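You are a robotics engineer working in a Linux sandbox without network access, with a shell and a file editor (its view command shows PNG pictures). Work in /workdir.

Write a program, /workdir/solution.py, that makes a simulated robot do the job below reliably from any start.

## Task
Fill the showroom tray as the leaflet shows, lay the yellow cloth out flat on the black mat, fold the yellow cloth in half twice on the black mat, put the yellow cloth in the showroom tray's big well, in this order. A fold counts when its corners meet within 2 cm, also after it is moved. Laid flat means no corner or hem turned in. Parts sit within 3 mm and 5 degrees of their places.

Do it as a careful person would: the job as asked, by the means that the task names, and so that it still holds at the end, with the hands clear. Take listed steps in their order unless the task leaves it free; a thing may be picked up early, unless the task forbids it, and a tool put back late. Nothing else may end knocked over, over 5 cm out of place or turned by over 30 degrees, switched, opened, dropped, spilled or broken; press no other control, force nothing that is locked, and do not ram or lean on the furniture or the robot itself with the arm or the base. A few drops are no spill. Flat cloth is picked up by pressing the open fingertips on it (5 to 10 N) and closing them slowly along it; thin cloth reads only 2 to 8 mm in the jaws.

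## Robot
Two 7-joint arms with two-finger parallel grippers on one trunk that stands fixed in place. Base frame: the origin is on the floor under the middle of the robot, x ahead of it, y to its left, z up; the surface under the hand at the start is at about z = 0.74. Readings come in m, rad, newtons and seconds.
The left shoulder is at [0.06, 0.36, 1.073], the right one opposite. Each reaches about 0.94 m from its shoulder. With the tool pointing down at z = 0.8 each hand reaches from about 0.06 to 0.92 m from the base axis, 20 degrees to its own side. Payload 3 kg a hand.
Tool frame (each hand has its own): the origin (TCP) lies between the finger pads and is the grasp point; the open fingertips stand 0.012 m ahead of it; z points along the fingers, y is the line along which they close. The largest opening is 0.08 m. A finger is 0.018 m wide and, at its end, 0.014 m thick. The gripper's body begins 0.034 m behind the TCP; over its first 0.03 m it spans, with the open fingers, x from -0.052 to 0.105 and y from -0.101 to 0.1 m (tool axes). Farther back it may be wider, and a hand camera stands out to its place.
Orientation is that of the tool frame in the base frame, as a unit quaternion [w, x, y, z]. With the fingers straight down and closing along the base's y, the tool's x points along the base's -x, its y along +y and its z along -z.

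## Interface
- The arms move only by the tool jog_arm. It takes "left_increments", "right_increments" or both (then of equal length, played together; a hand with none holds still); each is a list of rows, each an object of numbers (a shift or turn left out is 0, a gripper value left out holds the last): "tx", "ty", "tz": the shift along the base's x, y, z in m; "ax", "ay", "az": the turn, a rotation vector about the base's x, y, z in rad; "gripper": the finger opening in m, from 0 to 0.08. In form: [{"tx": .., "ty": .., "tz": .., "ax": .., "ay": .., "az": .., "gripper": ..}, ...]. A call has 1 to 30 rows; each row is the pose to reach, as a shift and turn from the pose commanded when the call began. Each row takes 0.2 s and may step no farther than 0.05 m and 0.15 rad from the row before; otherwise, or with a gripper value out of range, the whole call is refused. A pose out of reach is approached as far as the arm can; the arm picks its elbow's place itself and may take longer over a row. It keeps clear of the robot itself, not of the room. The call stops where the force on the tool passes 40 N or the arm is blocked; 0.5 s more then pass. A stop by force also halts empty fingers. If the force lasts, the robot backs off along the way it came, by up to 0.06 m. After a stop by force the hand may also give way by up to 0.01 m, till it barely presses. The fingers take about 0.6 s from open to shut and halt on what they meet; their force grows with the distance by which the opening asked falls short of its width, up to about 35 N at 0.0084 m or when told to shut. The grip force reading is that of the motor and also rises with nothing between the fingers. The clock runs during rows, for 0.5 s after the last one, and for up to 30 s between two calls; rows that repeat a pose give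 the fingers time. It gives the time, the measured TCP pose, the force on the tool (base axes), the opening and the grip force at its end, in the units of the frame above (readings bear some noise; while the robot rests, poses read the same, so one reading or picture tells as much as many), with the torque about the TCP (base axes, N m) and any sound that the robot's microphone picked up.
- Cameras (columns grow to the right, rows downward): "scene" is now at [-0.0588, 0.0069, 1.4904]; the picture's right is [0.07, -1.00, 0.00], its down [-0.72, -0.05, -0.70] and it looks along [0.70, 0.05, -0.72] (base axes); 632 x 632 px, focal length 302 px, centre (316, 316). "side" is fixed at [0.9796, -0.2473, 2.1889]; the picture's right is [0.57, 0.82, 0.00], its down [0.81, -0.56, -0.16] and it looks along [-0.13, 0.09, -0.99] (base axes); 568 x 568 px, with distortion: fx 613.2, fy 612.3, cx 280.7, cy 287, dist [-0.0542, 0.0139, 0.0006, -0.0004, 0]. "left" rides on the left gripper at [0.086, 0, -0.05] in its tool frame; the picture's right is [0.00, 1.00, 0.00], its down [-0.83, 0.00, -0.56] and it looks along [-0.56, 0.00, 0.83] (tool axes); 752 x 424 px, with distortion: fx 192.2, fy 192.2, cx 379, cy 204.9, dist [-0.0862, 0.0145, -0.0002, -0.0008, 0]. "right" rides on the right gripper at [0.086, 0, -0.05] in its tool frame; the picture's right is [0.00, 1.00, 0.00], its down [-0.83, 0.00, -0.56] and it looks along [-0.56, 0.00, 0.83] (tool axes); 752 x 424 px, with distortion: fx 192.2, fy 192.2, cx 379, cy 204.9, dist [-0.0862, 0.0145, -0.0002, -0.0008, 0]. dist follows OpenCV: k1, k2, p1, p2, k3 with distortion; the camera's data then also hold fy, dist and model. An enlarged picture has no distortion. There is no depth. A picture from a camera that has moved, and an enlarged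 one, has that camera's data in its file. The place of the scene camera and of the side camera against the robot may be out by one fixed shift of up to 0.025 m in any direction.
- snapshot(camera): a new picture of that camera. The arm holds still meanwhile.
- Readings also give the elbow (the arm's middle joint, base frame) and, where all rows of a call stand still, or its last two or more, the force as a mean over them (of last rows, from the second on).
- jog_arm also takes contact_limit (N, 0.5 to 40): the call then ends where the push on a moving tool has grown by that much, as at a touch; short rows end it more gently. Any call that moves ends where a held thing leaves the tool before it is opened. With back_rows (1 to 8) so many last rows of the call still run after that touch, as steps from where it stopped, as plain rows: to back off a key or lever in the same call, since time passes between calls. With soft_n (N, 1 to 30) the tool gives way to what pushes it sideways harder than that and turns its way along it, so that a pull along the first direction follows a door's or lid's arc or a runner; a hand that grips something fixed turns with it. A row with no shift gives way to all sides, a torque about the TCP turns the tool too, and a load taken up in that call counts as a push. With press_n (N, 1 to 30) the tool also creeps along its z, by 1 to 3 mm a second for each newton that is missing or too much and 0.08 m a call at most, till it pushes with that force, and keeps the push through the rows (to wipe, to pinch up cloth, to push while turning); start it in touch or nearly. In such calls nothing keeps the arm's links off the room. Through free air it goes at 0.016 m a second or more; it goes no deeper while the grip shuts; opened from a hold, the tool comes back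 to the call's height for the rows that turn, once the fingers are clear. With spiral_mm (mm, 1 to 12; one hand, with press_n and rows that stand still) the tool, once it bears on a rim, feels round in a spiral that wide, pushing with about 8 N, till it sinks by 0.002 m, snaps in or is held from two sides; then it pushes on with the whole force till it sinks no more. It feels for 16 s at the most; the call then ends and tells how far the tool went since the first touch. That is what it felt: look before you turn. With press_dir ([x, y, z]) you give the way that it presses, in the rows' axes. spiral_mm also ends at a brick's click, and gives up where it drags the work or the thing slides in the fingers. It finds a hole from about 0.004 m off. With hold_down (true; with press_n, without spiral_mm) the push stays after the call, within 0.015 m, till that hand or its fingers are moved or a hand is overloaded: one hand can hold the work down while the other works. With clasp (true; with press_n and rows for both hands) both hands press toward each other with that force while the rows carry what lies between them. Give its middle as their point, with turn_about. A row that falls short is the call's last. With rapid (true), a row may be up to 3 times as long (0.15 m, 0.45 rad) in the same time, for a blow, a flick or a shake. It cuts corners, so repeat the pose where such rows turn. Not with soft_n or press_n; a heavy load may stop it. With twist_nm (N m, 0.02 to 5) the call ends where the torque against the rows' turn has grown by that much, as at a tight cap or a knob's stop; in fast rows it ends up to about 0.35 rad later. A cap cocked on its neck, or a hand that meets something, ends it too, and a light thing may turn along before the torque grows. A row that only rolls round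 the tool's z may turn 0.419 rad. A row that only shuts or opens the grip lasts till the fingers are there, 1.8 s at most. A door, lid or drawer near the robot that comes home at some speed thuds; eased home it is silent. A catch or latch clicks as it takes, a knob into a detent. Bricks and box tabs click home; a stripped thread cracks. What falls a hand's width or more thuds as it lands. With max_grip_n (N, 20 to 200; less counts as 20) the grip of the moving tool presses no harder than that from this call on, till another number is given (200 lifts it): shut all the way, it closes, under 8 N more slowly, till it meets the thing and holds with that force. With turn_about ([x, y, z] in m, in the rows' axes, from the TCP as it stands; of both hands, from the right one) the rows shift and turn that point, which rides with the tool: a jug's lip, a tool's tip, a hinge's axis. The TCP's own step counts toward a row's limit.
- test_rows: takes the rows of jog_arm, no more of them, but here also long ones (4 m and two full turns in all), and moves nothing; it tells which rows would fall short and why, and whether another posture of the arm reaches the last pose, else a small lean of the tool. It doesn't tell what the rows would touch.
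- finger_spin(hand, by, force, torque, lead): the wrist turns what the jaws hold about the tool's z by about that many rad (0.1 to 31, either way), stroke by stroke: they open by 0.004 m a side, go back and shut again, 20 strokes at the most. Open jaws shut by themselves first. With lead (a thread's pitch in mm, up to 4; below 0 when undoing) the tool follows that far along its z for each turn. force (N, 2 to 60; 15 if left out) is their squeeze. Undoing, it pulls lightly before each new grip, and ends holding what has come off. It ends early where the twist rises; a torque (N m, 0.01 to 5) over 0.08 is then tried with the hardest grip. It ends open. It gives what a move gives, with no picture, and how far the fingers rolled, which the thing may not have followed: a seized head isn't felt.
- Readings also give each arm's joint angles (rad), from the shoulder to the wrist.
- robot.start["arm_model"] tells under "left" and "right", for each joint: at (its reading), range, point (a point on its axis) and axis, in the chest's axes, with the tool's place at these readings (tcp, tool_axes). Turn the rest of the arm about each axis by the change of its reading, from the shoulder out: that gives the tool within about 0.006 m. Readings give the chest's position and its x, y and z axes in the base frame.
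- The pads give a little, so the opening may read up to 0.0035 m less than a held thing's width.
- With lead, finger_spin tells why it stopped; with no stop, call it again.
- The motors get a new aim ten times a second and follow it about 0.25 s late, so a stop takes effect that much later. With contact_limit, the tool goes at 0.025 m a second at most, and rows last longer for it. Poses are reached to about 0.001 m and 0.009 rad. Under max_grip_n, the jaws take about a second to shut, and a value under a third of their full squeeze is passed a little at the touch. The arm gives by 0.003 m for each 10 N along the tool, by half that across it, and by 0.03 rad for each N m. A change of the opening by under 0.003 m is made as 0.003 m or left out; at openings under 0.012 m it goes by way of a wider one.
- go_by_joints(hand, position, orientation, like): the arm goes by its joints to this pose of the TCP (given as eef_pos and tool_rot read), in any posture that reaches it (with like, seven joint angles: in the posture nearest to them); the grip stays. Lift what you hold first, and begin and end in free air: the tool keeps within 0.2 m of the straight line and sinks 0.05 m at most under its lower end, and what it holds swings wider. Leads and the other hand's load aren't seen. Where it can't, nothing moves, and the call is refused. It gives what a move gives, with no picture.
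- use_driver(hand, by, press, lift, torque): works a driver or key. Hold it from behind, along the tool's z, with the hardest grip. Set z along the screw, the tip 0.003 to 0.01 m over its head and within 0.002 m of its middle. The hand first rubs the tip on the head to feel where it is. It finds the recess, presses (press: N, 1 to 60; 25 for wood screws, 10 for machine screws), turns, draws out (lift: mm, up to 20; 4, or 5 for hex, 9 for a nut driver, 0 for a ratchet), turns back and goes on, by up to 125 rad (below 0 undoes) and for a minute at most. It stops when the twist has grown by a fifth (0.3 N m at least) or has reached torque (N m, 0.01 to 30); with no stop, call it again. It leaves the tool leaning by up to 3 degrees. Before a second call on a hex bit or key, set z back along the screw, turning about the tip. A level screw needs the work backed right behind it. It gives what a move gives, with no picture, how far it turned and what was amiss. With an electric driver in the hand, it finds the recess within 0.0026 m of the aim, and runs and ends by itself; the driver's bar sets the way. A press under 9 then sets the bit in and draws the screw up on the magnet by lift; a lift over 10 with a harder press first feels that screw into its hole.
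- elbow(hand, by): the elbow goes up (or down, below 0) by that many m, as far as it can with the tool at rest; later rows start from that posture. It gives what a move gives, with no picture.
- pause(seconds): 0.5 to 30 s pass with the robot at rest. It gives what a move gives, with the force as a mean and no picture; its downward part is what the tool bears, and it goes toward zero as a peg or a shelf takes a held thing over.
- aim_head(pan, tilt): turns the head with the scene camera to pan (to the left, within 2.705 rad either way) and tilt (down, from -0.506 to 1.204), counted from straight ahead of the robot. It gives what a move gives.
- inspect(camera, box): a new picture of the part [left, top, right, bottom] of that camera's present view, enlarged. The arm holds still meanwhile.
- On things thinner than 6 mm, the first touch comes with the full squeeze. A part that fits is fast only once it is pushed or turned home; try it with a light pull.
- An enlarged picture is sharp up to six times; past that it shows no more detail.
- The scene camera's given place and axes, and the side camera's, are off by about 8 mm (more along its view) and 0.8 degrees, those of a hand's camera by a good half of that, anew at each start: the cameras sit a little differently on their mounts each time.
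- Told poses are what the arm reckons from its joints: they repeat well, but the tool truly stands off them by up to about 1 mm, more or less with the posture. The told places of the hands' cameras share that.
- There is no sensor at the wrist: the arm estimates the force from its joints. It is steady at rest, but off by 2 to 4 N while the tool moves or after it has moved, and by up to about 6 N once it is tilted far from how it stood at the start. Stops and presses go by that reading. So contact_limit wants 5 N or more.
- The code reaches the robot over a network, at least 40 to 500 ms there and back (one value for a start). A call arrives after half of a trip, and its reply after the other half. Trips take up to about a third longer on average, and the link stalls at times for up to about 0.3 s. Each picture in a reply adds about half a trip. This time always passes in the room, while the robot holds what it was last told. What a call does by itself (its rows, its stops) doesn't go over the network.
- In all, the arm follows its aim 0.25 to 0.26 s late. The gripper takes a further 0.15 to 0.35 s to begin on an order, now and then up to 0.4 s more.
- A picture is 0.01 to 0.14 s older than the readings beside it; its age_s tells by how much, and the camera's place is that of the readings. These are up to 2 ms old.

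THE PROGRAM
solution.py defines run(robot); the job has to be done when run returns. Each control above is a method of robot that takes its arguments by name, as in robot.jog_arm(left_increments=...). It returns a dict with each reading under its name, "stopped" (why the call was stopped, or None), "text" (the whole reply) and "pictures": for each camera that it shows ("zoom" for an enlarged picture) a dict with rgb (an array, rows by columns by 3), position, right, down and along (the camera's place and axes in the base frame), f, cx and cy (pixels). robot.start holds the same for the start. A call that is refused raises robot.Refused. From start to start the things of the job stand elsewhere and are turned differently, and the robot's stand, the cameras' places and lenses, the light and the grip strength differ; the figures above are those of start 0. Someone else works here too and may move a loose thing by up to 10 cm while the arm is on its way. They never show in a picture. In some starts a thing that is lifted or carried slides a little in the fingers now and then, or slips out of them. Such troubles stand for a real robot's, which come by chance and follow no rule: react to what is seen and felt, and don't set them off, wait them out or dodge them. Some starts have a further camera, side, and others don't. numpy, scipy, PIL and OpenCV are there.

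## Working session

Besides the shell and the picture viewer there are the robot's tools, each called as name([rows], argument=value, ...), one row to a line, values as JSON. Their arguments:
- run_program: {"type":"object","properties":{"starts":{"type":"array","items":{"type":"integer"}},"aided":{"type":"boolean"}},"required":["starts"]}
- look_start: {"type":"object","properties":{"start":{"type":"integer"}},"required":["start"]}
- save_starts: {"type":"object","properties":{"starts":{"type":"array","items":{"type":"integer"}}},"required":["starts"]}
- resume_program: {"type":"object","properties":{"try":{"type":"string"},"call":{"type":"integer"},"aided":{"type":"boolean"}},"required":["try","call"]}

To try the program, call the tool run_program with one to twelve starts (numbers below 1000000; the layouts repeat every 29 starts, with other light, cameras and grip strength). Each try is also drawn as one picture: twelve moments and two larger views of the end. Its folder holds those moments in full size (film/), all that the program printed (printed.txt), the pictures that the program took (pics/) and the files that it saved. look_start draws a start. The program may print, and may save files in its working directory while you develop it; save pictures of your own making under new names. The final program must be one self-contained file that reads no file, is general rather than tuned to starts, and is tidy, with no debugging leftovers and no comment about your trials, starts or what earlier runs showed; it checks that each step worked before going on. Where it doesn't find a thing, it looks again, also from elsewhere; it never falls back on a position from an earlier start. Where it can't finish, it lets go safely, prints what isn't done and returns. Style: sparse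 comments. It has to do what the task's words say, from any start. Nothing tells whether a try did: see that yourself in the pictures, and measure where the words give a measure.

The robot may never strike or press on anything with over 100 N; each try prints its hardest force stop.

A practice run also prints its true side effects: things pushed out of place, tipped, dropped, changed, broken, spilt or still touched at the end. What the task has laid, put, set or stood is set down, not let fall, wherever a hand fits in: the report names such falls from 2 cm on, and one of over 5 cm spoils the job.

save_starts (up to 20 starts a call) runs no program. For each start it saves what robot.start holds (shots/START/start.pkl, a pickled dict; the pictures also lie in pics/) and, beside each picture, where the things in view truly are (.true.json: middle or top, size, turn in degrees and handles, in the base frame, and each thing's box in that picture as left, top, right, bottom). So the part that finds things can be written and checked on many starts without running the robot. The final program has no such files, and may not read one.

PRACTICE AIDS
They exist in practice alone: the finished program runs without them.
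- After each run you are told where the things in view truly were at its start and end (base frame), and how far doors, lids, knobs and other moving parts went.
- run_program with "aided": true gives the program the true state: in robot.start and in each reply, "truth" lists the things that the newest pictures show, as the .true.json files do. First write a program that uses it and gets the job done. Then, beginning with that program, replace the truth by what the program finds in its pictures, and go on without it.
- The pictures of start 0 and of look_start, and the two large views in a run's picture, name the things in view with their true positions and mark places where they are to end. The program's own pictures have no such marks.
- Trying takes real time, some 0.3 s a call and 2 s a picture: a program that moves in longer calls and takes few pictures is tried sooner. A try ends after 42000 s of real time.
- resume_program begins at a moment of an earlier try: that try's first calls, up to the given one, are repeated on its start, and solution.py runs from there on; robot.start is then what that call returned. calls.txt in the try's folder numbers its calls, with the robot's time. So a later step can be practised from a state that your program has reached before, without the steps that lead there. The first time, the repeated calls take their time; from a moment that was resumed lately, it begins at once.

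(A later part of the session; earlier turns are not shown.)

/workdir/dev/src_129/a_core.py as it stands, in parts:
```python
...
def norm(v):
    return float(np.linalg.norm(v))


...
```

run_program(starts=[283,284,285,286,287,288,289,290,291,292,293,294])

```text
start 283: the program ran to its end; ended at 1044 s after 491 calls; force stops 0; side effects: none; picture: runs/129_start283/film.png
truly, at the start (base frame, m): small cleaner bottle middle [0.666, 0.041, 0.78], turned -139.0 degrees; round watch charger middle [0.658, -0.027, 0.746], turned -67.0 degrees; green watch head middle [0.725, -0.191, 0.745], turned -82.0 degrees; green strap pack middle [0.531, 0.086, 0.773], turned 43.0 degrees; round watch charger middle [0.655, -0.112, 0.746], turned 177.0 degrees; purple watch head middle [0.84, -0.003, 0.745], turned -85.0 degrees; purple strap pack middle [0.74, -0.036, 0.772], turned 12.0 degrees; round watch charger middle [0.771, 0.038, 0.746], turned 48.0 degrees; orange watch head middle [0.607, -0.168, 0.745], turned 177.0 degrees; orange strap pack middle [0.562, -0.091, 0.772], turned 5.0 degrees; round watch charger middle [0.803, -0.153, 0.746], turned 164.0 degrees; red watch head middle [0.79, -0.093, 0.745], turned 156.0 degrees; red strap pack middle [0.548, -0.003, 0.772], turned 29.0 degrees; yellow cloth middle [0.697, 0.241, 0.76], its own corners [[0.687, 0.341, 0.743], [0.678, 0.256, 0.745], [0.68, 0.109, 0.743], [0.628, 0.239, 0.744]], 26% lying open; black mat top [0.73, 0.24, 0.742], turned -90.0 degrees; showroom tray's big well top [0.638, -0.335, 0.748], turned -90.0 degrees
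truly, at the end (base frame, m): small cleaner bottle middle [0.847, -0.475, 0.788], turned -139.0 degrees; round watch charger middle [0.848, -0.424, 0.754], turned 68.0 degrees; green watch head middle [0.77, -0.282, 0.753], turned -90.0 degrees; green strap pack middle [0.574, -0.47, 0.78], turned 90.0 degrees; round watch charger middle [0.848, -0.324, 0.754], turned 147.0 degrees; purple watch head middle [0.771, -0.344, 0.753], turned -90.0 degrees; purple strap pack middle [0.618, -0.47, 0.78], turned -90.0 degrees; round watch charger middle [0.847, -0.375, 0.754], turned 3.0 degrees; orange watch head middle [0.77, -0.406, 0.753], turned -91.0 degrees; orange strap pack middle [0.662, -0.47, 0.78], turned 90.0 degrees; round watch charger middle [0.848, -0.274, 0.754], turned 165.0 degrees; red watch head middle [0.77, -0.469, 0.753], turned -91.0 degrees; red strap pack middle [0.706, -0.47, 0.78], turned 90.0 degrees; yellow cloth middle [0.641, -0.343, 0.753], its own corners [[0.704, -0.275, 0.753], [0.7, -0.275, 0.754], [0.703, -0.278, 0.761], [0.708, -0.285, 0.75]], 26% lying open; black mat top [0.73, 0.24, 0.742], turned -90.0 degrees; showroom tray's big well top [0.638, -0.335, 0.748], turned -90.0 degrees

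start 284: the program ran to its end; ended at 969 s after 492 calls; force stops 0; side effects: none; picture: runs/129_start284/film.png
truly, at the start (base frame, m): small cleaner bottle middle [0.686, 0.108, 0.78], turned -72.0 degrees; round watch charger middle [0.819, 0.111, 0.746], turned -140.0 degrees; green watch head middle [0.72, -0.054, 0.745], turned -83.0 degrees; green strap pack middle [0.791, -0.029, 0.772], turned -110.0 degrees; round watch charger middle [0.589, -0.007, 0.746], turned -142.0 degrees; purple watch head middle [0.548, 0.068, 0.745], turned 46.0 degrees; purple strap pack middle [0.792, -0.101, 0.772], turned 18.0 degrees; round watch charger middle [0.548, 0.131, 0.746], turned -107.0 degrees; orange watch head middle [0.571, -0.089, 0.745], turned -85.0 degrees; orange strap pack middle [0.619, 0.083, 0.772], turned -1.0 degrees; round watch charger middle [0.748, 0.125, 0.746], turned 36.0 degrees; red watch head middle [0.648, -0.025, 0.745], turned 5.0 degrees; red strap pack middle [0.722, 0.029, 0.772], turned 134.0 degrees; yellow cloth middle [0.789, 0.355, 0.759], its own corners [[0.801, 0.447, 0.743], [0.78, 0.359, 0.743], [0.737, 0.233, 0.743], [0.715, 0.386, 0.748]], 29% lying open; black mat top [0.73, 0.34, 0.742], turned -90.0 degrees; showroom tray's big well top [0.638, -0.235, 0.748], turned -90.0 degrees
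truly, at the end (base frame, m): small cleaner bottle middle [0.848, -0.376, 0.788], turned -72.0 degrees; round watch charger middle [0.848, -0.275, 0.754], turned 175.0 degrees; green watch head middle [0.77, -0.183, 0.753], turned -90.0 degrees; green strap pack middle [0.575, -0.37, 0.78], turned -90.0 degrees; round watch charger middle [0.848, -0.225, 0.754], turned 157.0 degrees; purple watch head middle [0.77, -0.244, 0.753], turned -90.0 degrees; purple strap pack middle [0.618, -0.371, 0.78], turned 90.0 degrees; round watch charger middle [0.849, -0.176, 0.754], turned -63.0 degrees; orange watch head middle [0.77, -0.306, 0.753], turned -91.0 degrees; orange strap pack middle [0.662, -0.37, 0.78], turned -90.0 degrees; round watch charger middle [0.848, -0.325, 0.754], turned -144.0 degrees; red watch head middle [0.771, -0.367, 0.753], turned -90.0 degrees; red strap pack middle [0.706, -0.371, 0.78], turned 90.0 degrees; yellow cloth middle [0.64, -0.234, 0.752], its own corners [[0.714, -0.174, 0.749], [0.712, -0.179, 0.749], [0.704, -0.171, 0.75], [0.677, -0.165, 0.753]], 26% lying open; black mat top [0.73, 0.34, 0.742], turned -90.0 degrees; showroom tray's big well top [0.638, -0.235, 0.748], turned -90.0 degrees

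start 285: the program ran to its end; ended at 1162 s after 526 calls; force stops 0; side effects: none; picture: runs/129_start285/film.png
truly, at the start (base frame, m): small cleaner bottle middle [0.65, -0.111, 0.78], turned 95.0 degrees; round watch charger middle [0.565, -0.222, 0.746], turned -15.0 degrees; green watch head middle [0.702, -0.288, 0.745], turned -81.0 degrees; green strap pack middle [0.747, -0.106, 0.772], turned -67.0 degrees; round watch charger middle [0.633, -0.275, 0.746], turned 111.0 degrees; purple watch head middle [0.849, -0.292, 0.745], turned -18.0 degrees; purple strap pack middle [0.891, -0.178, 0.772], turned -47.0 degrees; round watch charger middle [0.663, -0.19, 0.746], turned -28.0 degrees; orange watch head middle [0.56, -0.282, 0.745], turned -69.0 degrees; orange strap pack middle [0.767, -0.277, 0.772], turned 92.0 degrees; round watch charger middle [0.827, -0.146, 0.746], turned 34.0 degrees; red watch head middle [0.597, -0.058, 0.747], turned 113.0 degrees; red strap pack middle [0.593, -0.115, 0.772], turned 167.0 degrees; yellow cloth middle [0.781, 0.123, 0.76], its own corners [[0.769, 0.218, 0.743], [0.765, 0.137, 0.743], [0.765, 0.001, 0.743], [0.709, 0.136, 0.746]], 28% lying open; black mat top [0.73, 0.14, 0.742], turned -90.0 degrees; showroom tray's big well top [0.638, -0.435, 0.748], turned -90.0 degrees
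truly, at the end (base frame, m): small cleaner bottle middle [0.847, -0.575, 0.788], turned 95.0 degrees; round watch charger middle [0.848, -0.425, 0.754], turned 30.0 degrees; green watch head middle [0.77, -0.382, 0.753], turned -90.0 degrees; green strap pack middle [0.574, -0.57, 0.78], turned -90.0 degrees; round watch charger middle [0.848, -0.375, 0.754], turned 111.0 degrees; purple watch head middle [0.769, -0.443, 0.753], turned -90.0 degrees; purple strap pack middle [0.618, -0.57, 0.78], turned -90.0 degrees; round watch charger middle [0.849, -0.475, 0.754], turned -28.0 degrees; orange watch head middle [0.771, -0.506, 0.753], turned -90.0 degrees; orange strap pack middle [0.662, -0.569, 0.78], turned 90.0 degrees; round watch charger middle [0.847, -0.525, 0.754], turned 18.0 degrees; red watch head middle [0.77, -0.567, 0.753], turned -90.0 degrees; red strap pack middle [0.706, -0.57, 0.78], turned 90.0 degrees; yellow cloth middle [0.643, -0.452, 0.756], its own corners [[0.698, -0.378, 0.749], [0.701, -0.389, 0.749], [0.698, -0.381, 0.754], [0.692, -0.386, 0.752]], 25% lying open; black mat top [0.73, 0.14, 0.742], turned -90.0 degrees; showroom tray's big well top [0.638, -0.435, 0.748], turned -90.0 degrees

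start 286: the program ran to its end; ended at 5571 s after 2519 calls; force stops 0; side effects: none; picture: runs/129_start286/film.png
truly, at the start (base frame, m): small cleaner bottle middle [0.7, -0.139, 0.78], turned -57.0 degrees; round watch charger middle [0.719, -0.221, 0.746], turned -172.0 degrees; green watch head middle [0.711, -0.277, 0.745], turned -95.0 degrees; green strap pack middle [0.725, -0.078, 0.772], turned 103.0 degrees; round watch charger middle [0.537, -0.004, 0.748], turned 60.0 degrees; purple watch head middle [0.797, -0.142, 0.745], turned 11.0 degrees; purple strap pack middle [0.798, -0.236, 0.772], turned -89.0 degrees; round watch charger middle [0.656, -0.08, 0.746], turned -99.0 degrees; orange watch head middle [0.641, -0.168, 0.745], turned 11.0 degrees; orange strap pack middle [0.593, -0.121, 0.772], turned -97.0 degrees; round watch charger middle [0.864, -0.276, 0.746], turned -86.0 degrees; red watch head middle [0.534, -0.091, 0.745], turned 121.0 degrees; red strap pack middle [0.627, -0.306, 0.772], turned 40.0 degrees; yellow cloth middle [0.773, 0.19, 0.761], its own corners [[0.734, 0.28, 0.743], [0.747, 0.196, 0.743], [0.785, 0.069, 0.743], [0.702, 0.177, 0.755]], 26% lying open; black mat top [0.73, 0.14, 0.742], turned -90.0 degrees; showroom tray's big well top [0.638, -0.435, 0.748], turned -90.0 degrees
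truly, at the end (base frame, m): small cleaner bottle middle [0.847, -0.575, 0.788], turned -58.0 degrees; round watch charger middle [0.848, -0.475, 0.754], turned -170.0 degrees; green watch head middle [0.771, -0.382, 0.753], turned -90.0 degrees; green strap pack middle [0.574, -0.571, 0.78], turned -90.0 degrees; round watch charger middle [0.849, -0.375, 0.754], turned 60.0 degrees; purple watch head middle [0.77, -0.444, 0.753], turned -89.0 degrees; purple strap pack middle [0.619, -0.57, 0.78], turned -90.0 degrees; round watch charger middle [0.847, -0.525, 0.754], turned -144.0 degrees; orange watch head middle [0.77, -0.506, 0.753], turned -90.0 degrees; orange strap pack middle [0.662, -0.571, 0.78], turned -90.0 degrees; round watch charger middle [0.848, -0.425, 0.754], turned -127.0 degrees; red watch head middle [0.77, -0.568, 0.753], turned -91.0 degrees; red strap pack middle [0.706, -0.571, 0.78], turned 90.0 degrees; yellow cloth middle [0.643, -0.438, 0.754], its own corners [[0.705, -0.376, 0.756], [0.708, -0.378, 0.749], [0.708, -0.371, 0.751], [0.703, -0.374, 0.752]], 25% lying open; black mat top [0.73, 0.14, 0.742], turned -90.0 degrees; showroom tray's big well top [0.638, -0.435, 0.748], turned -90.0 degrees

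start 287: the program ran to its end; ended at 1803 s after 811 calls; force stops 0; side effects: none; picture: runs/129_start287/film.png
truly, at the start (base frame, m): small cleaner bottle middle [0.701, -0.055, 0.78], turned -106.0 degrees; round watch charger middle [0.576, -0.064, 0.746], turned -27.0 degrees; green watch head middle [0.777, -0.202, 0.745], turned -88.0 degrees; green strap pack middle [0.755, -0.131, 0.772], turned -57.0 degrees; round watch charger middle [0.569, 0.005, 0.746], turned 102.0 degrees; purple watch head middle [0.867, -0.16, 0.745], turned -2.0 degrees; purple strap pack middle [0.899, -0.082, 0.772], turned 169.0 degrees; round watch charger middle [0.708, 0.016, 0.746], turned -165.0 degrees; orange watch head middle [0.562, -0.191, 0.745], turned -78.0 degrees; orange strap pack middle [0.636, -0.083, 0.772], turned 155.0 degrees; round watch charger middle [0.757, -0.045, 0.746], turned -7.0 degrees; red watch head middle [0.684, -0.18, 0.745], turned -173.0 degrees; red strap pack middle [0.649, 0.01, 0.772], turned -20.0 degrees; yellow cloth middle [0.659, 0.226, 0.76], its own corners [[0.687, 0.312, 0.743], [0.657, 0.231, 0.743], [0.578, 0.117, 0.743], [0.585, 0.206, 0.771]], 22% lying open; black mat top [0.73, 0.24, 0.742], turned -90.0 degrees; showroom tray's big well top [0.638, -0.335, 0.748], turned -90.0 degrees
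truly, at the end (base frame, m): small cleaner bottle middle [0.848, -0.475, 0.788], turned -107.0 degrees; round watch charger middle [0.848, -0.325, 0.754], turned -56.0 degrees; green watch head middle [0.77, -0.281, 0.753], turned -90.0 degrees; green strap pack middle [0.573, -0.47, 0.78], turned -90.0 degrees; round watch charger middle [0.847, -0.275, 0.754], turned 102.0 degrees; purple watch head middle [0.77, -0.343, 0.753], turned -90.0 degrees; purple strap pack middle [0.618, -0.47, 0.78], turned 90.0 degrees; round watch charger middle [0.847, -0.374, 0.754], turned -166.0 degrees; orange watch head middle [0.77, -0.407, 0.753], turned -90.0 degrees; orange strap pack middle [0.662, -0.471, 0.78], turned 90.0 degrees; round watch charger middle [0.849, -0.425, 0.754], turned -8.0 degrees; red watch head middle [0.77, -0.468, 0.753], turned -90.0 degrees; red strap pack middle [0.706, -0.47, 0.78], turned -90.0 degrees; yellow cloth middle [0.64, -0.339, 0.753], its own corners [[0.697, -0.274, 0.752], [0.697, -0.27, 0.75], [0.701, -0.269, 0.749], [0.702, -0.274, 0.749]], 25% lying open; black mat top [0.73, 0.24, 0.742], turned -90.0 degrees; showroom tray's big well top [0.638, -0.335, 0.748], turned -90.0 degrees

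start 288: the program ran to its end; ended at 930 s after 502 calls; force stops 0; side effects: none; picture: runs/129_start288/film.png
truly, at the start (base frame, m): small cleaner bottle middle [0.622, -0.062, 0.78], turned -131.0 degrees; round watch charger middle [0.571, -0.149, 0.746], turned -74.0 degrees; green watch head middle [0.717, -0.229, 0.745], turned -80.0 degrees; green strap pack middle [0.635, -0.139, 0.772], turned -131.0 degrees; round watch charger middle [0.556, -0.245, 0.746], turned 37.0 degrees; purple watch head middle [0.776, -0.231, 0.745], turned -90.0 degrees; purple strap pack middle [0.701, -0.113, 0.772], turned 24.0 degrees; round watch charger middle [0.545, -0.06, 0.746], turned -168.0 degrees; orange watch head middle [0.74, -0.039, 0.745], turned -77.0 degrees; orange strap pack middle [0.834, -0.064, 0.772], turned -169.0 degrees; round watch charger middle [0.845, -0.24, 0.746], turned -46.0 degrees; red watch head middle [0.759, -0.12, 0.745], turned 16.0 degrees; red strap pack middle [0.855, -0.145, 0.772], turned -58.0 degrees; yellow cloth middle [0.756, 0.193, 0.759], its own corners [[0.755, 0.293, 0.743], [0.739, 0.207, 0.744], [0.722, 0.073, 0.743], [0.679, 0.226, 0.748]], 29% lying open; black mat top [0.73, 0.19, 0.742], turned -90.0 degrees; showroom tray's big well top [0.638, -0.385, 0.748], turned -90.0 degrees
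truly, at the end (base frame, m): small cleaner bottle middle [0.847, -0.525, 0.788], turned -131.0 degrees; round watch charger middle [0.848, -0.474, 0.754], turned -135.0 degrees; green watch head middle [0.77, -0.331, 0.753], turned -90.0 degrees; green strap pack middle [0.574, -0.519, 0.78], turned -90.0 degrees; round watch charger middle [0.848, -0.325, 0.754], turned 37.0 degrees; purple watch head middle [0.77, -0.394, 0.753], turned -91.0 degrees; purple strap pack middle [0.618, -0.519, 0.78], turned 90.0 degrees; round watch charger middle [0.849, -0.425, 0.754], turned 169.0 degrees; orange watch head middle [0.771, -0.456, 0.753], turned -90.0 degrees; orange strap pack middle [0.663, -0.52, 0.78], turned 90.0 degrees; round watch charger middle [0.848, -0.375, 0.754], turned -61.0 degrees; red watch head middle [0.77, -0.518, 0.753], turned -90.0 degrees; red strap pack middle [0.705, -0.52, 0.78], turned -90.0 degrees; yellow cloth middle [0.645, -0.385, 0.755], its own corners [[0.712, -0.322, 0.75], [0.709, -0.324, 0.751], [0.707, -0.32, 0.751], [0.707, -0.324, 0.755]], 25% lying open; black mat top [0.73, 0.19, 0.742], turned -90.0 degrees; showroom tray's big well top [0.638, -0.385, 0.748], turned -90.0 degrees

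start 289: the program ran to its end; ended at 1592 s after 694 calls; force stops 0; side effects: none; picture: runs/129_start289/film.png
truly, at the start (base frame, m): small cleaner bottle middle [0.849, -0.009, 0.78], turned -65.0 degrees; round watch charger middle [0.699, -0.033, 0.746], turned -97.0 degrees; green watch head middle [0.722, -0.158, 0.745], turned -82.0 degrees; green strap pack middle [0.56, -0.077, 0.772], turned 112.0 degrees; round watch charger middle [0.669, 0.031, 0.746], turned 46.0 degrees; purple watch head middle [0.861, -0.133, 0.745], turned 51.0 degrees; purple strap pack middle [0.763, 0.022, 0.772], turned 109.0 degrees; round watch charger middle [0.661, -0.2, 0.746], turned 35.0 degrees; orange watch head middle [0.585, -0.196, 0.745], turned 136.0 degrees; orange strap pack middle [0.594, 0.005, 0.772], turned -8.0 degrees; round watch charger middle [0.637, -0.066, 0.746], turned -178.0 degrees; red watch head middle [0.783, -0.053, 0.745], turned 91.0 degrees; red strap pack middle [0.758, -0.107, 0.772], turned -10.0 degrees; yellow cloth middle [0.769, 0.234, 0.758], its own corners [[0.742, 0.334, 0.743], [0.755, 0.248, 0.744], [0.766, 0.098, 0.743], [0.69, 0.224, 0.744]], 30% lying open; black mat top [0.73, 0.24, 0.742], turned -90.0 degrees; showroom tray's big well top [0.638, -0.335, 0.748], turned -90.0 degrees
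truly, at the end (base frame, m): small cleaner bottle middle [0.848, -0.476, 0.788], turned -124.0 degrees; round watch charger middle [0.848, -0.325, 0.754], turned -127.0 degrees; green watch head middle [0.771, -0.282, 0.753], turned -90.0 degrees; green strap pack middle [0.574, -0.469, 0.78], turned 90.0 degrees; round watch charger middle [0.848, -0.426, 0.754], turned 46.0 degrees; purple watch head middle [0.77, -0.344, 0.753], turned -91.0 degrees; purple strap pack middle [0.618, -0.471, 0.78], turned 90.0 degrees; round watch charger middle [0.849, -0.274, 0.754], turned 35.0 degrees; orange watch head middle [0.77, -0.406, 0.753], turned -90.0 degrees; orange strap pack middle [0.663, -0.47, 0.78], turned 90.0 degrees; round watch charger middle [0.848, -0.374, 0.754], turned -28.0 degrees; red watch head middle [0.77, -0.468, 0.753], turned -90.0 degrees; red strap pack middle [0.706, -0.471, 0.78], turned 90.0 degrees; yellow cloth middle [0.647, -0.333, 0.753], its own corners [[0.7, -0.27, 0.749], [0.708, -0.272, 0.749], [0.712, -0.261, 0.749], [0.711, -0.269, 0.757]], 26% lying open; black mat top [0.73, 0.24, 0.742], turned -90.0 degrees; showroom tray's big well top [0.638, -0.335, 0.748], turned -90.0 degrees

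start 290: the program ran to its end; ended at 942 s after 482 calls; force stops 0; side effects: none; picture: runs/129_start290/film.png
truly, at the start (base frame, m): small cleaner bottle middle [0.645, -0.198, 0.78], turned -129.0 degrees; round watch charger middle [0.862, -0.05, 0.746], turned 97.0 degrees; green watch head middle [0.747, -0.205, 0.745], turned -100.0 degrees; green strap pack middle [0.697, 0.03, 0.772], turned -19.0 degrees; round watch charger middle [0.663, -0.105, 0.746], turned -9.0 degrees; purple watch head middle [0.725, -0.14, 0.745], turned -1.0 degrees; purple strap pack middle [0.719, -0.044, 0.772], turned -171.0 degrees; round watch charger middle [0.812, 0.021, 0.746], turned 145.0 degrees; orange watch head middle [0.568, -0.189, 0.745], turned -154.0 degrees; orange strap pack middle [0.785, -0.127, 0.772], turned -156.0 degrees; round watch charger middle [0.634, -0.016, 0.746], turned -162.0 degrees; red watch head middle [0.561, -0.063, 0.745], turned 131.0 degrees; red strap pack middle [0.787, -0.056, 0.772], turned -68.0 degrees; yellow cloth middle [0.757, 0.263, 0.759], its own corners [[0.731, 0.367, 0.743], [0.724, 0.287, 0.743], [0.747, 0.14, 0.743], [0.69, 0.222, 0.756]], 25% lying open; black mat top [0.73, 0.24, 0.742], turned -90.0 degrees; showroom tray's big well top [0.638, -0.335, 0.748], turned -90.0 degrees
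truly, at the end (base frame, m): small cleaner bottle middle [0.848, -0.475, 0.788], turned -129.0 degrees; round watch charger middle [0.848, -0.426, 0.754], turned 6.0 degrees; green watch head middle [0.77, -0.282, 0.753], turned -90.0 degrees; green strap pack middle [0.574, -0.47, 0.78], turned -90.0 degrees; round watch charger middle [0.848, -0.325, 0.754], turned 6.0 degrees; purple watch head middle [0.769, -0.344, 0.753], turned -90.0 degrees; purple strap pack middle [0.618, -0.47, 0.78], turned -91.0 degrees; round watch charger middle [0.847, -0.375, 0.754], turned 85.0 degrees; orange watch head middle [0.77, -0.405, 0.753], turned -90.0 degrees; orange strap pack middle [0.662, -0.47, 0.78], turned -89.0 degrees; round watch charger middle [0.848, -0.275, 0.754], turned -162.0 degrees; red watch head middle [0.769, -0.468, 0.753], turned -90.0 degrees; red strap pack middle [0.705, -0.47, 0.78], turned -90.0 degrees; yellow cloth middle [0.631, -0.341, 0.753], its own corners [[0.698, -0.283, 0.75], [0.701, -0.284, 0.749], [0.696, -0.282, 0.752], [0.692, -0.282, 0.751]], 26% lying open; black mat top [0.73, 0.24, 0.742], turned -90.0 degrees; showroom tray's big well top [0.638, -0.335, 0.748], turned -90.0 degrees

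start 291: the program ran to its end; ended at 2048 s after 845 calls; force stops 0; side effects: none; picture: runs/129_start291/film.png
truly, at the start (base frame, m): small cleaner bottle middle [0.679, 0.065, 0.78], turned 163.0 degrees; round watch charger middle [0.832, 0.011, 0.746], turned 148.0 degrees; green watch head middle [0.709, -0.142, 0.745], turned -85.0 degrees; green strap pack middle [0.742, -0.014, 0.772], turned -132.0 degrees; round watch charger middle [0.561, -0.092, 0.746], turned 47.0 degrees; purple watch head middle [0.871, -0.069, 0.745], turned -19.0 degrees; purple strap pack middle [0.59, 0.061, 0.772], turned -162.0 degrees; round watch charger middle [0.632, -0.087, 0.746], turned -157.0 degrees; orange watch head middle [0.645, -0.025, 0.745], turned 94.0 degrees; orange strap pack middle [0.863, -0.132, 0.772], turned 0.0 degrees; round watch charger middle [0.767, 0.049, 0.746], turned -39.0 degrees; red watch head middle [0.603, -0.156, 0.745], turned -119.0 degrees; red strap pack middle [0.539, 0.065, 0.772], turned -93.0 degrees; yellow cloth middle [0.74, 0.292, 0.757], its own corners [[0.699, 0.39, 0.743], [0.716, 0.303, 0.744], [0.758, 0.149, 0.743], [0.662, 0.289, 0.746]], 28% lying open; black mat top [0.73, 0.29, 0.742], turned -90.0 degrees; showroom tray's big well top [0.638, -0.285, 0.748], turned -90.0 degrees
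truly, at the end (base frame, m): small cleaner bottle middle [0.847, -0.425, 0.788], turned 160.0 degrees; round watch charger middle [0.848, -0.324, 0.754], turned 87.0 degrees; green watch head middle [0.77, -0.232, 0.753], turned -90.0 degrees; green strap pack middle [0.574, -0.421, 0.78], turned -90.0 degrees; round watch charger middle [0.848, -0.225, 0.754], turned 85.0 degrees; purple watch head middle [0.771, -0.293, 0.753], turned -89.0 degrees; purple strap pack middle [0.618, -0.421, 0.78], turned -90.0 degrees; round watch charger middle [0.848, -0.276, 0.754], turned 158.0 degrees; orange watch head middle [0.77, -0.356, 0.753], turned -90.0 degrees; orange strap pack middle [0.662, -0.421, 0.78], turned -90.0 degrees; round watch charger middle [0.848, -0.376, 0.754], turned -83.0 degrees; red watch head middle [0.77, -0.418, 0.753], turned -89.0 degrees; red strap pack middle [0.706, -0.42, 0.78], turned -90.0 degrees; yellow cloth middle [0.644, -0.286, 0.752], its own corners [[0.705, -0.218, 0.753], [0.703, -0.221, 0.754], [0.705, -0.217, 0.75], [0.703, -0.217, 0.751]], 25% lying open; black mat top [0.73, 0.29, 0.742], turned -90.0 degrees; showroom tray's big well top [0.638, -0.285, 0.748], turned -90.0 degrees

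start 292: the program ran to its end; ended at 1318 s after 668 calls; force stops 0; side effects: none; picture: runs/129_start292/film.png
truly, at the start (base frame, m): small cleaner bottle middle [0.648, 0.009, 0.78], turned -90.0 degrees; round watch charger middle [0.641, -0.091, 0.746], turned -127.0 degrees; green watch head middle [0.739, -0.189, 0.745], turned -66.0 degrees; green strap pack middle [0.827, -0.135, 0.772], turned -6.0 degrees; round watch charger middle [0.646, -0.157, 0.746], turned -91.0 degrees; purple watch head middle [0.907, -0.109, 0.745], turned -22.0 degrees; purple strap pack middle [0.698, -0.002, 0.772], turned 73.0 degrees; round watch charger middle [0.751, -0.104, 0.746], turned 109.0 degrees; orange watch head middle [0.587, -0.002, 0.745], turned 110.0 degrees; orange strap pack middle [0.813, -0.076, 0.772], turned -42.0 degrees; round watch charger middle [0.841, -0.205, 0.746], turned 114.0 degrees; red watch head middle [0.829, 0.014, 0.745], turned 110.0 degrees; red strap pack middle [0.754, -0.027, 0.772], turned -106.0 degrees; yellow cloth middle [0.786, 0.245, 0.761], its own corners [[0.817, 0.328, 0.743], [0.79, 0.24, 0.743], [0.709, 0.143, 0.743], [0.723, 0.296, 0.744]], 28% lying open; black mat top [0.78, 0.24, 0.742], turned -90.0 degrees; showroom tray's big well top [0.688, -0.335, 0.748], turned -90.0 degrees
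truly, at the end (base frame, m): small cleaner bottle middle [0.898, -0.476, 0.788], turned -74.0 degrees; round watch charger middle [0.899, -0.325, 0.754], turned 83.0 degrees; green watch head middle [0.82, -0.282, 0.753], turned -90.0 degrees; green strap pack middle [0.625, -0.47, 0.78], turned -90.0 degrees; round watch charger middle [0.898, -0.275, 0.754], turned -61.0 degrees; purple watch head middle [0.821, -0.344, 0.753], turned -90.0 degrees; purple strap pack middle [0.668, -0.471, 0.78], turned 90.0 degrees; round watch charger middle [0.898, -0.425, 0.754], turned 34.0 degrees; orange watch head middle [0.821, -0.406, 0.753], turned -90.0 degrees; orange strap pack middle [0.712, -0.471, 0.78], turned -90.0 degrees; round watch charger middle [0.899, -0.375, 0.754], turned -21.0 degrees; red watch head middle [0.82, -0.468, 0.753], turned -90.0 degrees; red strap pack middle [0.756, -0.47, 0.78], turned -90.0 degrees; yellow cloth middle [0.697, -0.345, 0.756], its own corners [[0.746, -0.275, 0.749], [0.747, -0.278, 0.754], [0.742, -0.269, 0.754], [0.747, -0.277, 0.749]], 24% lying open; black mat top [0.78, 0.24, 0.742], turned -90.0 degrees; showroom tray's big well top [0.688, -0.335, 0.748], turned -90.0 degrees

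start 293: the program ran to its end; ended at 2886 s after 1284 calls; force stops 0; side effects: none; picture: runs/129_start293/film.png
truly, at the start (base frame, m): small cleaner bottle middle [0.714, -0.177, 0.78], turned 123.0 degrees; round watch charger middle [0.664, -0.283, 0.746], turned 71.0 degrees; green watch head middle [0.769, -0.3, 0.745], turned -76.0 degrees; green strap pack middle [0.76, -0.129, 0.772], turned 174.0 degrees; round watch charger middle [0.833, -0.244, 0.746], turned -59.0 degrees; purple watch head middle [0.878, -0.3, 0.745], turned -2.0 degrees; purple strap pack middle [0.65, -0.225, 0.772], turned -36.0 degrees; round watch charger middle [0.699, -0.114, 0.746], turned 104.0 degrees; orange watch head middle [0.812, -0.18, 0.745], turned 79.0 degrees; orange strap pack middle [0.924, -0.305, 0.772], turned 92.0 degrees; round watch charger middle [0.91, -0.195, 0.746], turned 9.0 degrees; red watch head middle [0.598, -0.158, 0.745], turned -95.0 degrees; red strap pack middle [0.826, -0.116, 0.772], turned -77.0 degrees; yellow cloth middle [0.739, 0.133, 0.761], its own corners [[0.773, 0.215, 0.743], [0.738, 0.133, 0.743], [0.673, 0.02, 0.743], [0.699, 0.187, 0.745]], 25% lying open; black mat top [0.78, 0.14, 0.742], turned -90.0 degrees; showroom tray's big well top [0.688, -0.435, 0.748], turned -90.0 degrees
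truly, at the end (base frame, m): small cleaner bottle middle [0.898, -0.574, 0.788], turned 123.0 degrees; round watch charger middle [0.897, -0.526, 0.754], turned -64.0 degrees; green watch head middle [0.82, -0.382, 0.753], turned -90.0 degrees; green strap pack middle [0.623, -0.57, 0.78], turned 90.0 degrees; round watch charger middle [0.898, -0.425, 0.754], turned -45.0 degrees; purple watch head middle [0.82, -0.445, 0.753], turned -91.0 degrees; purple strap pack middle [0.667, -0.57, 0.78], turned -90.0 degrees; round watch charger middle [0.898, -0.375, 0.754], turned 164.0 degrees; orange watch head middle [0.819, -0.506, 0.753], turned -90.0 degrees; orange strap pack middle [0.713, -0.57, 0.78], turned 90.0 degrees; round watch charger middle [0.898, -0.476, 0.754], turned -51.0 degrees; red watch head middle [0.82, -0.568, 0.753], turned -90.0 degrees; red strap pack middle [0.755, -0.57, 0.78], turned -90.0 degrees; yellow cloth middle [0.688, -0.437, 0.753], its own corners [[0.749, -0.37, 0.75], [0.746, -0.379, 0.756], [0.748, -0.379, 0.755], [0.751, -0.381, 0.749]], 25% lying open; black mat top [0.78, 0.14, 0.742], turned -90.0 degrees; showroom tray's big well top [0.688, -0.435, 0.748], turned -90.0 degrees

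start 294: the program ran to its end; ended at 2070 s after 914 calls; force stops 0; side effects: none; picture: runs/129_start294/film.png
truly, at the start (base frame, m): small cleaner bottle middle [0.65, 0.018, 0.78], turned -12.0 degrees; round watch charger middle [0.543, -0.195, 0.746], turned -93.0 degrees; green watch head middle [0.722, -0.16, 0.745], turned -65.0 degrees; green strap pack middle [0.76, -0.044, 0.772], turned 175.0 degrees; round watch charger middle [0.666, -0.039, 0.746], turned -144.0 degrees; purple watch head middle [0.585, -0.11, 0.745], turned 81.0 degrees; purple strap pack middle [0.772, 0.011, 0.772], turned -96.0 degrees; round watch charger middle [0.871, -0.038, 0.746], turned -129.0 degrees; orange watch head middle [0.644, -0.181, 0.745], turned 4.0 degrees; orange strap pack middle [0.823, -0.197, 0.772], turned 28.0 degrees; round watch charger middle [0.57, 0.005, 0.746], turned 158.0 degrees; red watch head middle [0.842, -0.123, 0.745], turned -14.0 degrees; red strap pack middle [0.651, -0.103, 0.772], turned -28.0 degrees; yellow cloth middle [0.761, 0.232, 0.762], its own corners [[0.765, 0.32, 0.743], [0.759, 0.231, 0.743], [0.727, 0.109, 0.743], [0.701, 0.264, 0.743]], 25% lying open; black mat top [0.73, 0.24, 0.742], turned -90.0 degrees; showroom tray's big well top [0.638, -0.335, 0.748], turned -90.0 degrees
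truly, at the end (base frame, m): small cleaner bottle middle [0.848, -0.475, 0.788], turned -13.0 degrees; round watch charger middle [0.848, -0.275, 0.754], turned -93.0 degrees; green watch head middle [0.771, -0.282, 0.753], turned -89.0 degrees; green strap pack middle [0.574, -0.469, 0.78], turned 90.0 degrees; round watch charger middle [0.849, -0.375, 0.754], turned -144.0 degrees; purple watch head middle [0.771, -0.344, 0.753], turned -90.0 degrees; purple strap pack middle [0.618, -0.471, 0.78], turned -90.0 degrees; round watch charger middle [0.849, -0.425, 0.754], turned 140.0 degrees; orange watch head middle [0.77, -0.406, 0.753], turned -91.0 degrees; orange strap pack middle [0.663, -0.47, 0.78], turned 90.0 degrees; round watch charger middle [0.849, -0.325, 0.754], turned 158.0 degrees; red watch head middle [0.77, -0.468, 0.753], turned -90.0 degrees; red strap pack middle [0.707, -0.471, 0.78], turned -91.0 degrees; yellow cloth middle [0.648, -0.338, 0.752], its own corners [[0.708, -0.276, 0.752], [0.714, -0.273, 0.754], [0.711, -0.272, 0.749], [0.711, -0.276, 0.753]], 26% lying open; black mat top [0.73, 0.24, 0.742], turned -90.0 degrees; showroom tray's big well top [0.638, -0.335, 0.748], turned -90.0 degrees
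```

```bash
cd /workdir && python3 - <<'E'
import numpy as np, itertools
C={283:[[0.704, -0.275, 0.753], [0.7, -0.275, 0.754], [0.703, -0.278, 0.761], [0.708, -0.285, 0.75]],
284:[[0.714, -0.174, 0.749], [0.712, -0.179, 0.749], [0.704, -0.171, 0.75], [0.677, -0.165, 0.753]],
285:[[0.698, -0.378, 0.749], [0.701, -0.389, 0.749], [0.698, -0.381, 0.754], [0.692, -0.386, 0.752]],
286:[[0.705, -0.376, 0.756], [0.708, -0.378, 0.749], [0.708, -0.371, 0.751], [0.703, -0.374, 0.752]],
287:[[0.697, -0.274, 0.752], [0.697, -0.27, 0.75], [0.701, -0.269, 0.749], [0.702, -0.274, 0.749]],
288:[[0.712, -0.322, 0.75], [0.709, -0.324, 0.751], [0.707, -0.32, 0.751], [0.707, -0.324, 0.755]],
289:[[0.7, -0.27, 0.749], [0.708, -0.272, 0.749], [0.712, -0.261, 0.749], [0.711, -0.269, 0.757]],
290:[[0.698, -0.283, 0.75], [0.701, -0.284, 0.749], [0.696, -0.282, 0.752], [0.692, -0.282, 0.751]],
291:[[0.705, -0.218, 0.753], [0.703, -0.221, 0.754], [0.705, -0.217, 0.75], [0.703, -0.217, 0.751]],
292:[[0.746, -0.275, 0.749], [0.747, -0.278, 0.754], [0.742, -0.269, 0.754], [0.747, -0.277, 0.749]],
293:[[0.749, -0.37, 0.75], [0.746, -0.379, 0.756], [0.748, -0.379, 0.755], [0.751, -0.381, 0.749]],
294:[[0.708, -0.276, 0.752], [0.714, -0.273, 0.754], [0.711, -0.272, 0.749], [0.711, -0.276, 0.753]]}
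for k,c in C.items():
    c=np.array(c); print(k, round(1000*max(np.linalg.norm(a-b) for a,b in itertools.combinations(c,2)),1))
E
for s in 283 284 285 286 287 288 289 290 291 292 293 294; do echo "$s: $(cat runs/129_start$s/printed.txt | head -5) $(ls runs/129_start$s/pics | wc -l)"; done
```

```text
283 14.0
284 38.3
285 11.4
286 7.9
287 7.1
288 7.3
289 15.0
290 9.4
291 6.0
292 10.7
293 11.2
294 7.0
283:  230
284:  238
285:  268
286:  616
287:  310
288:  252
289:  292
290:  240
291:  312
292:  284
293:  382
294:  324
```

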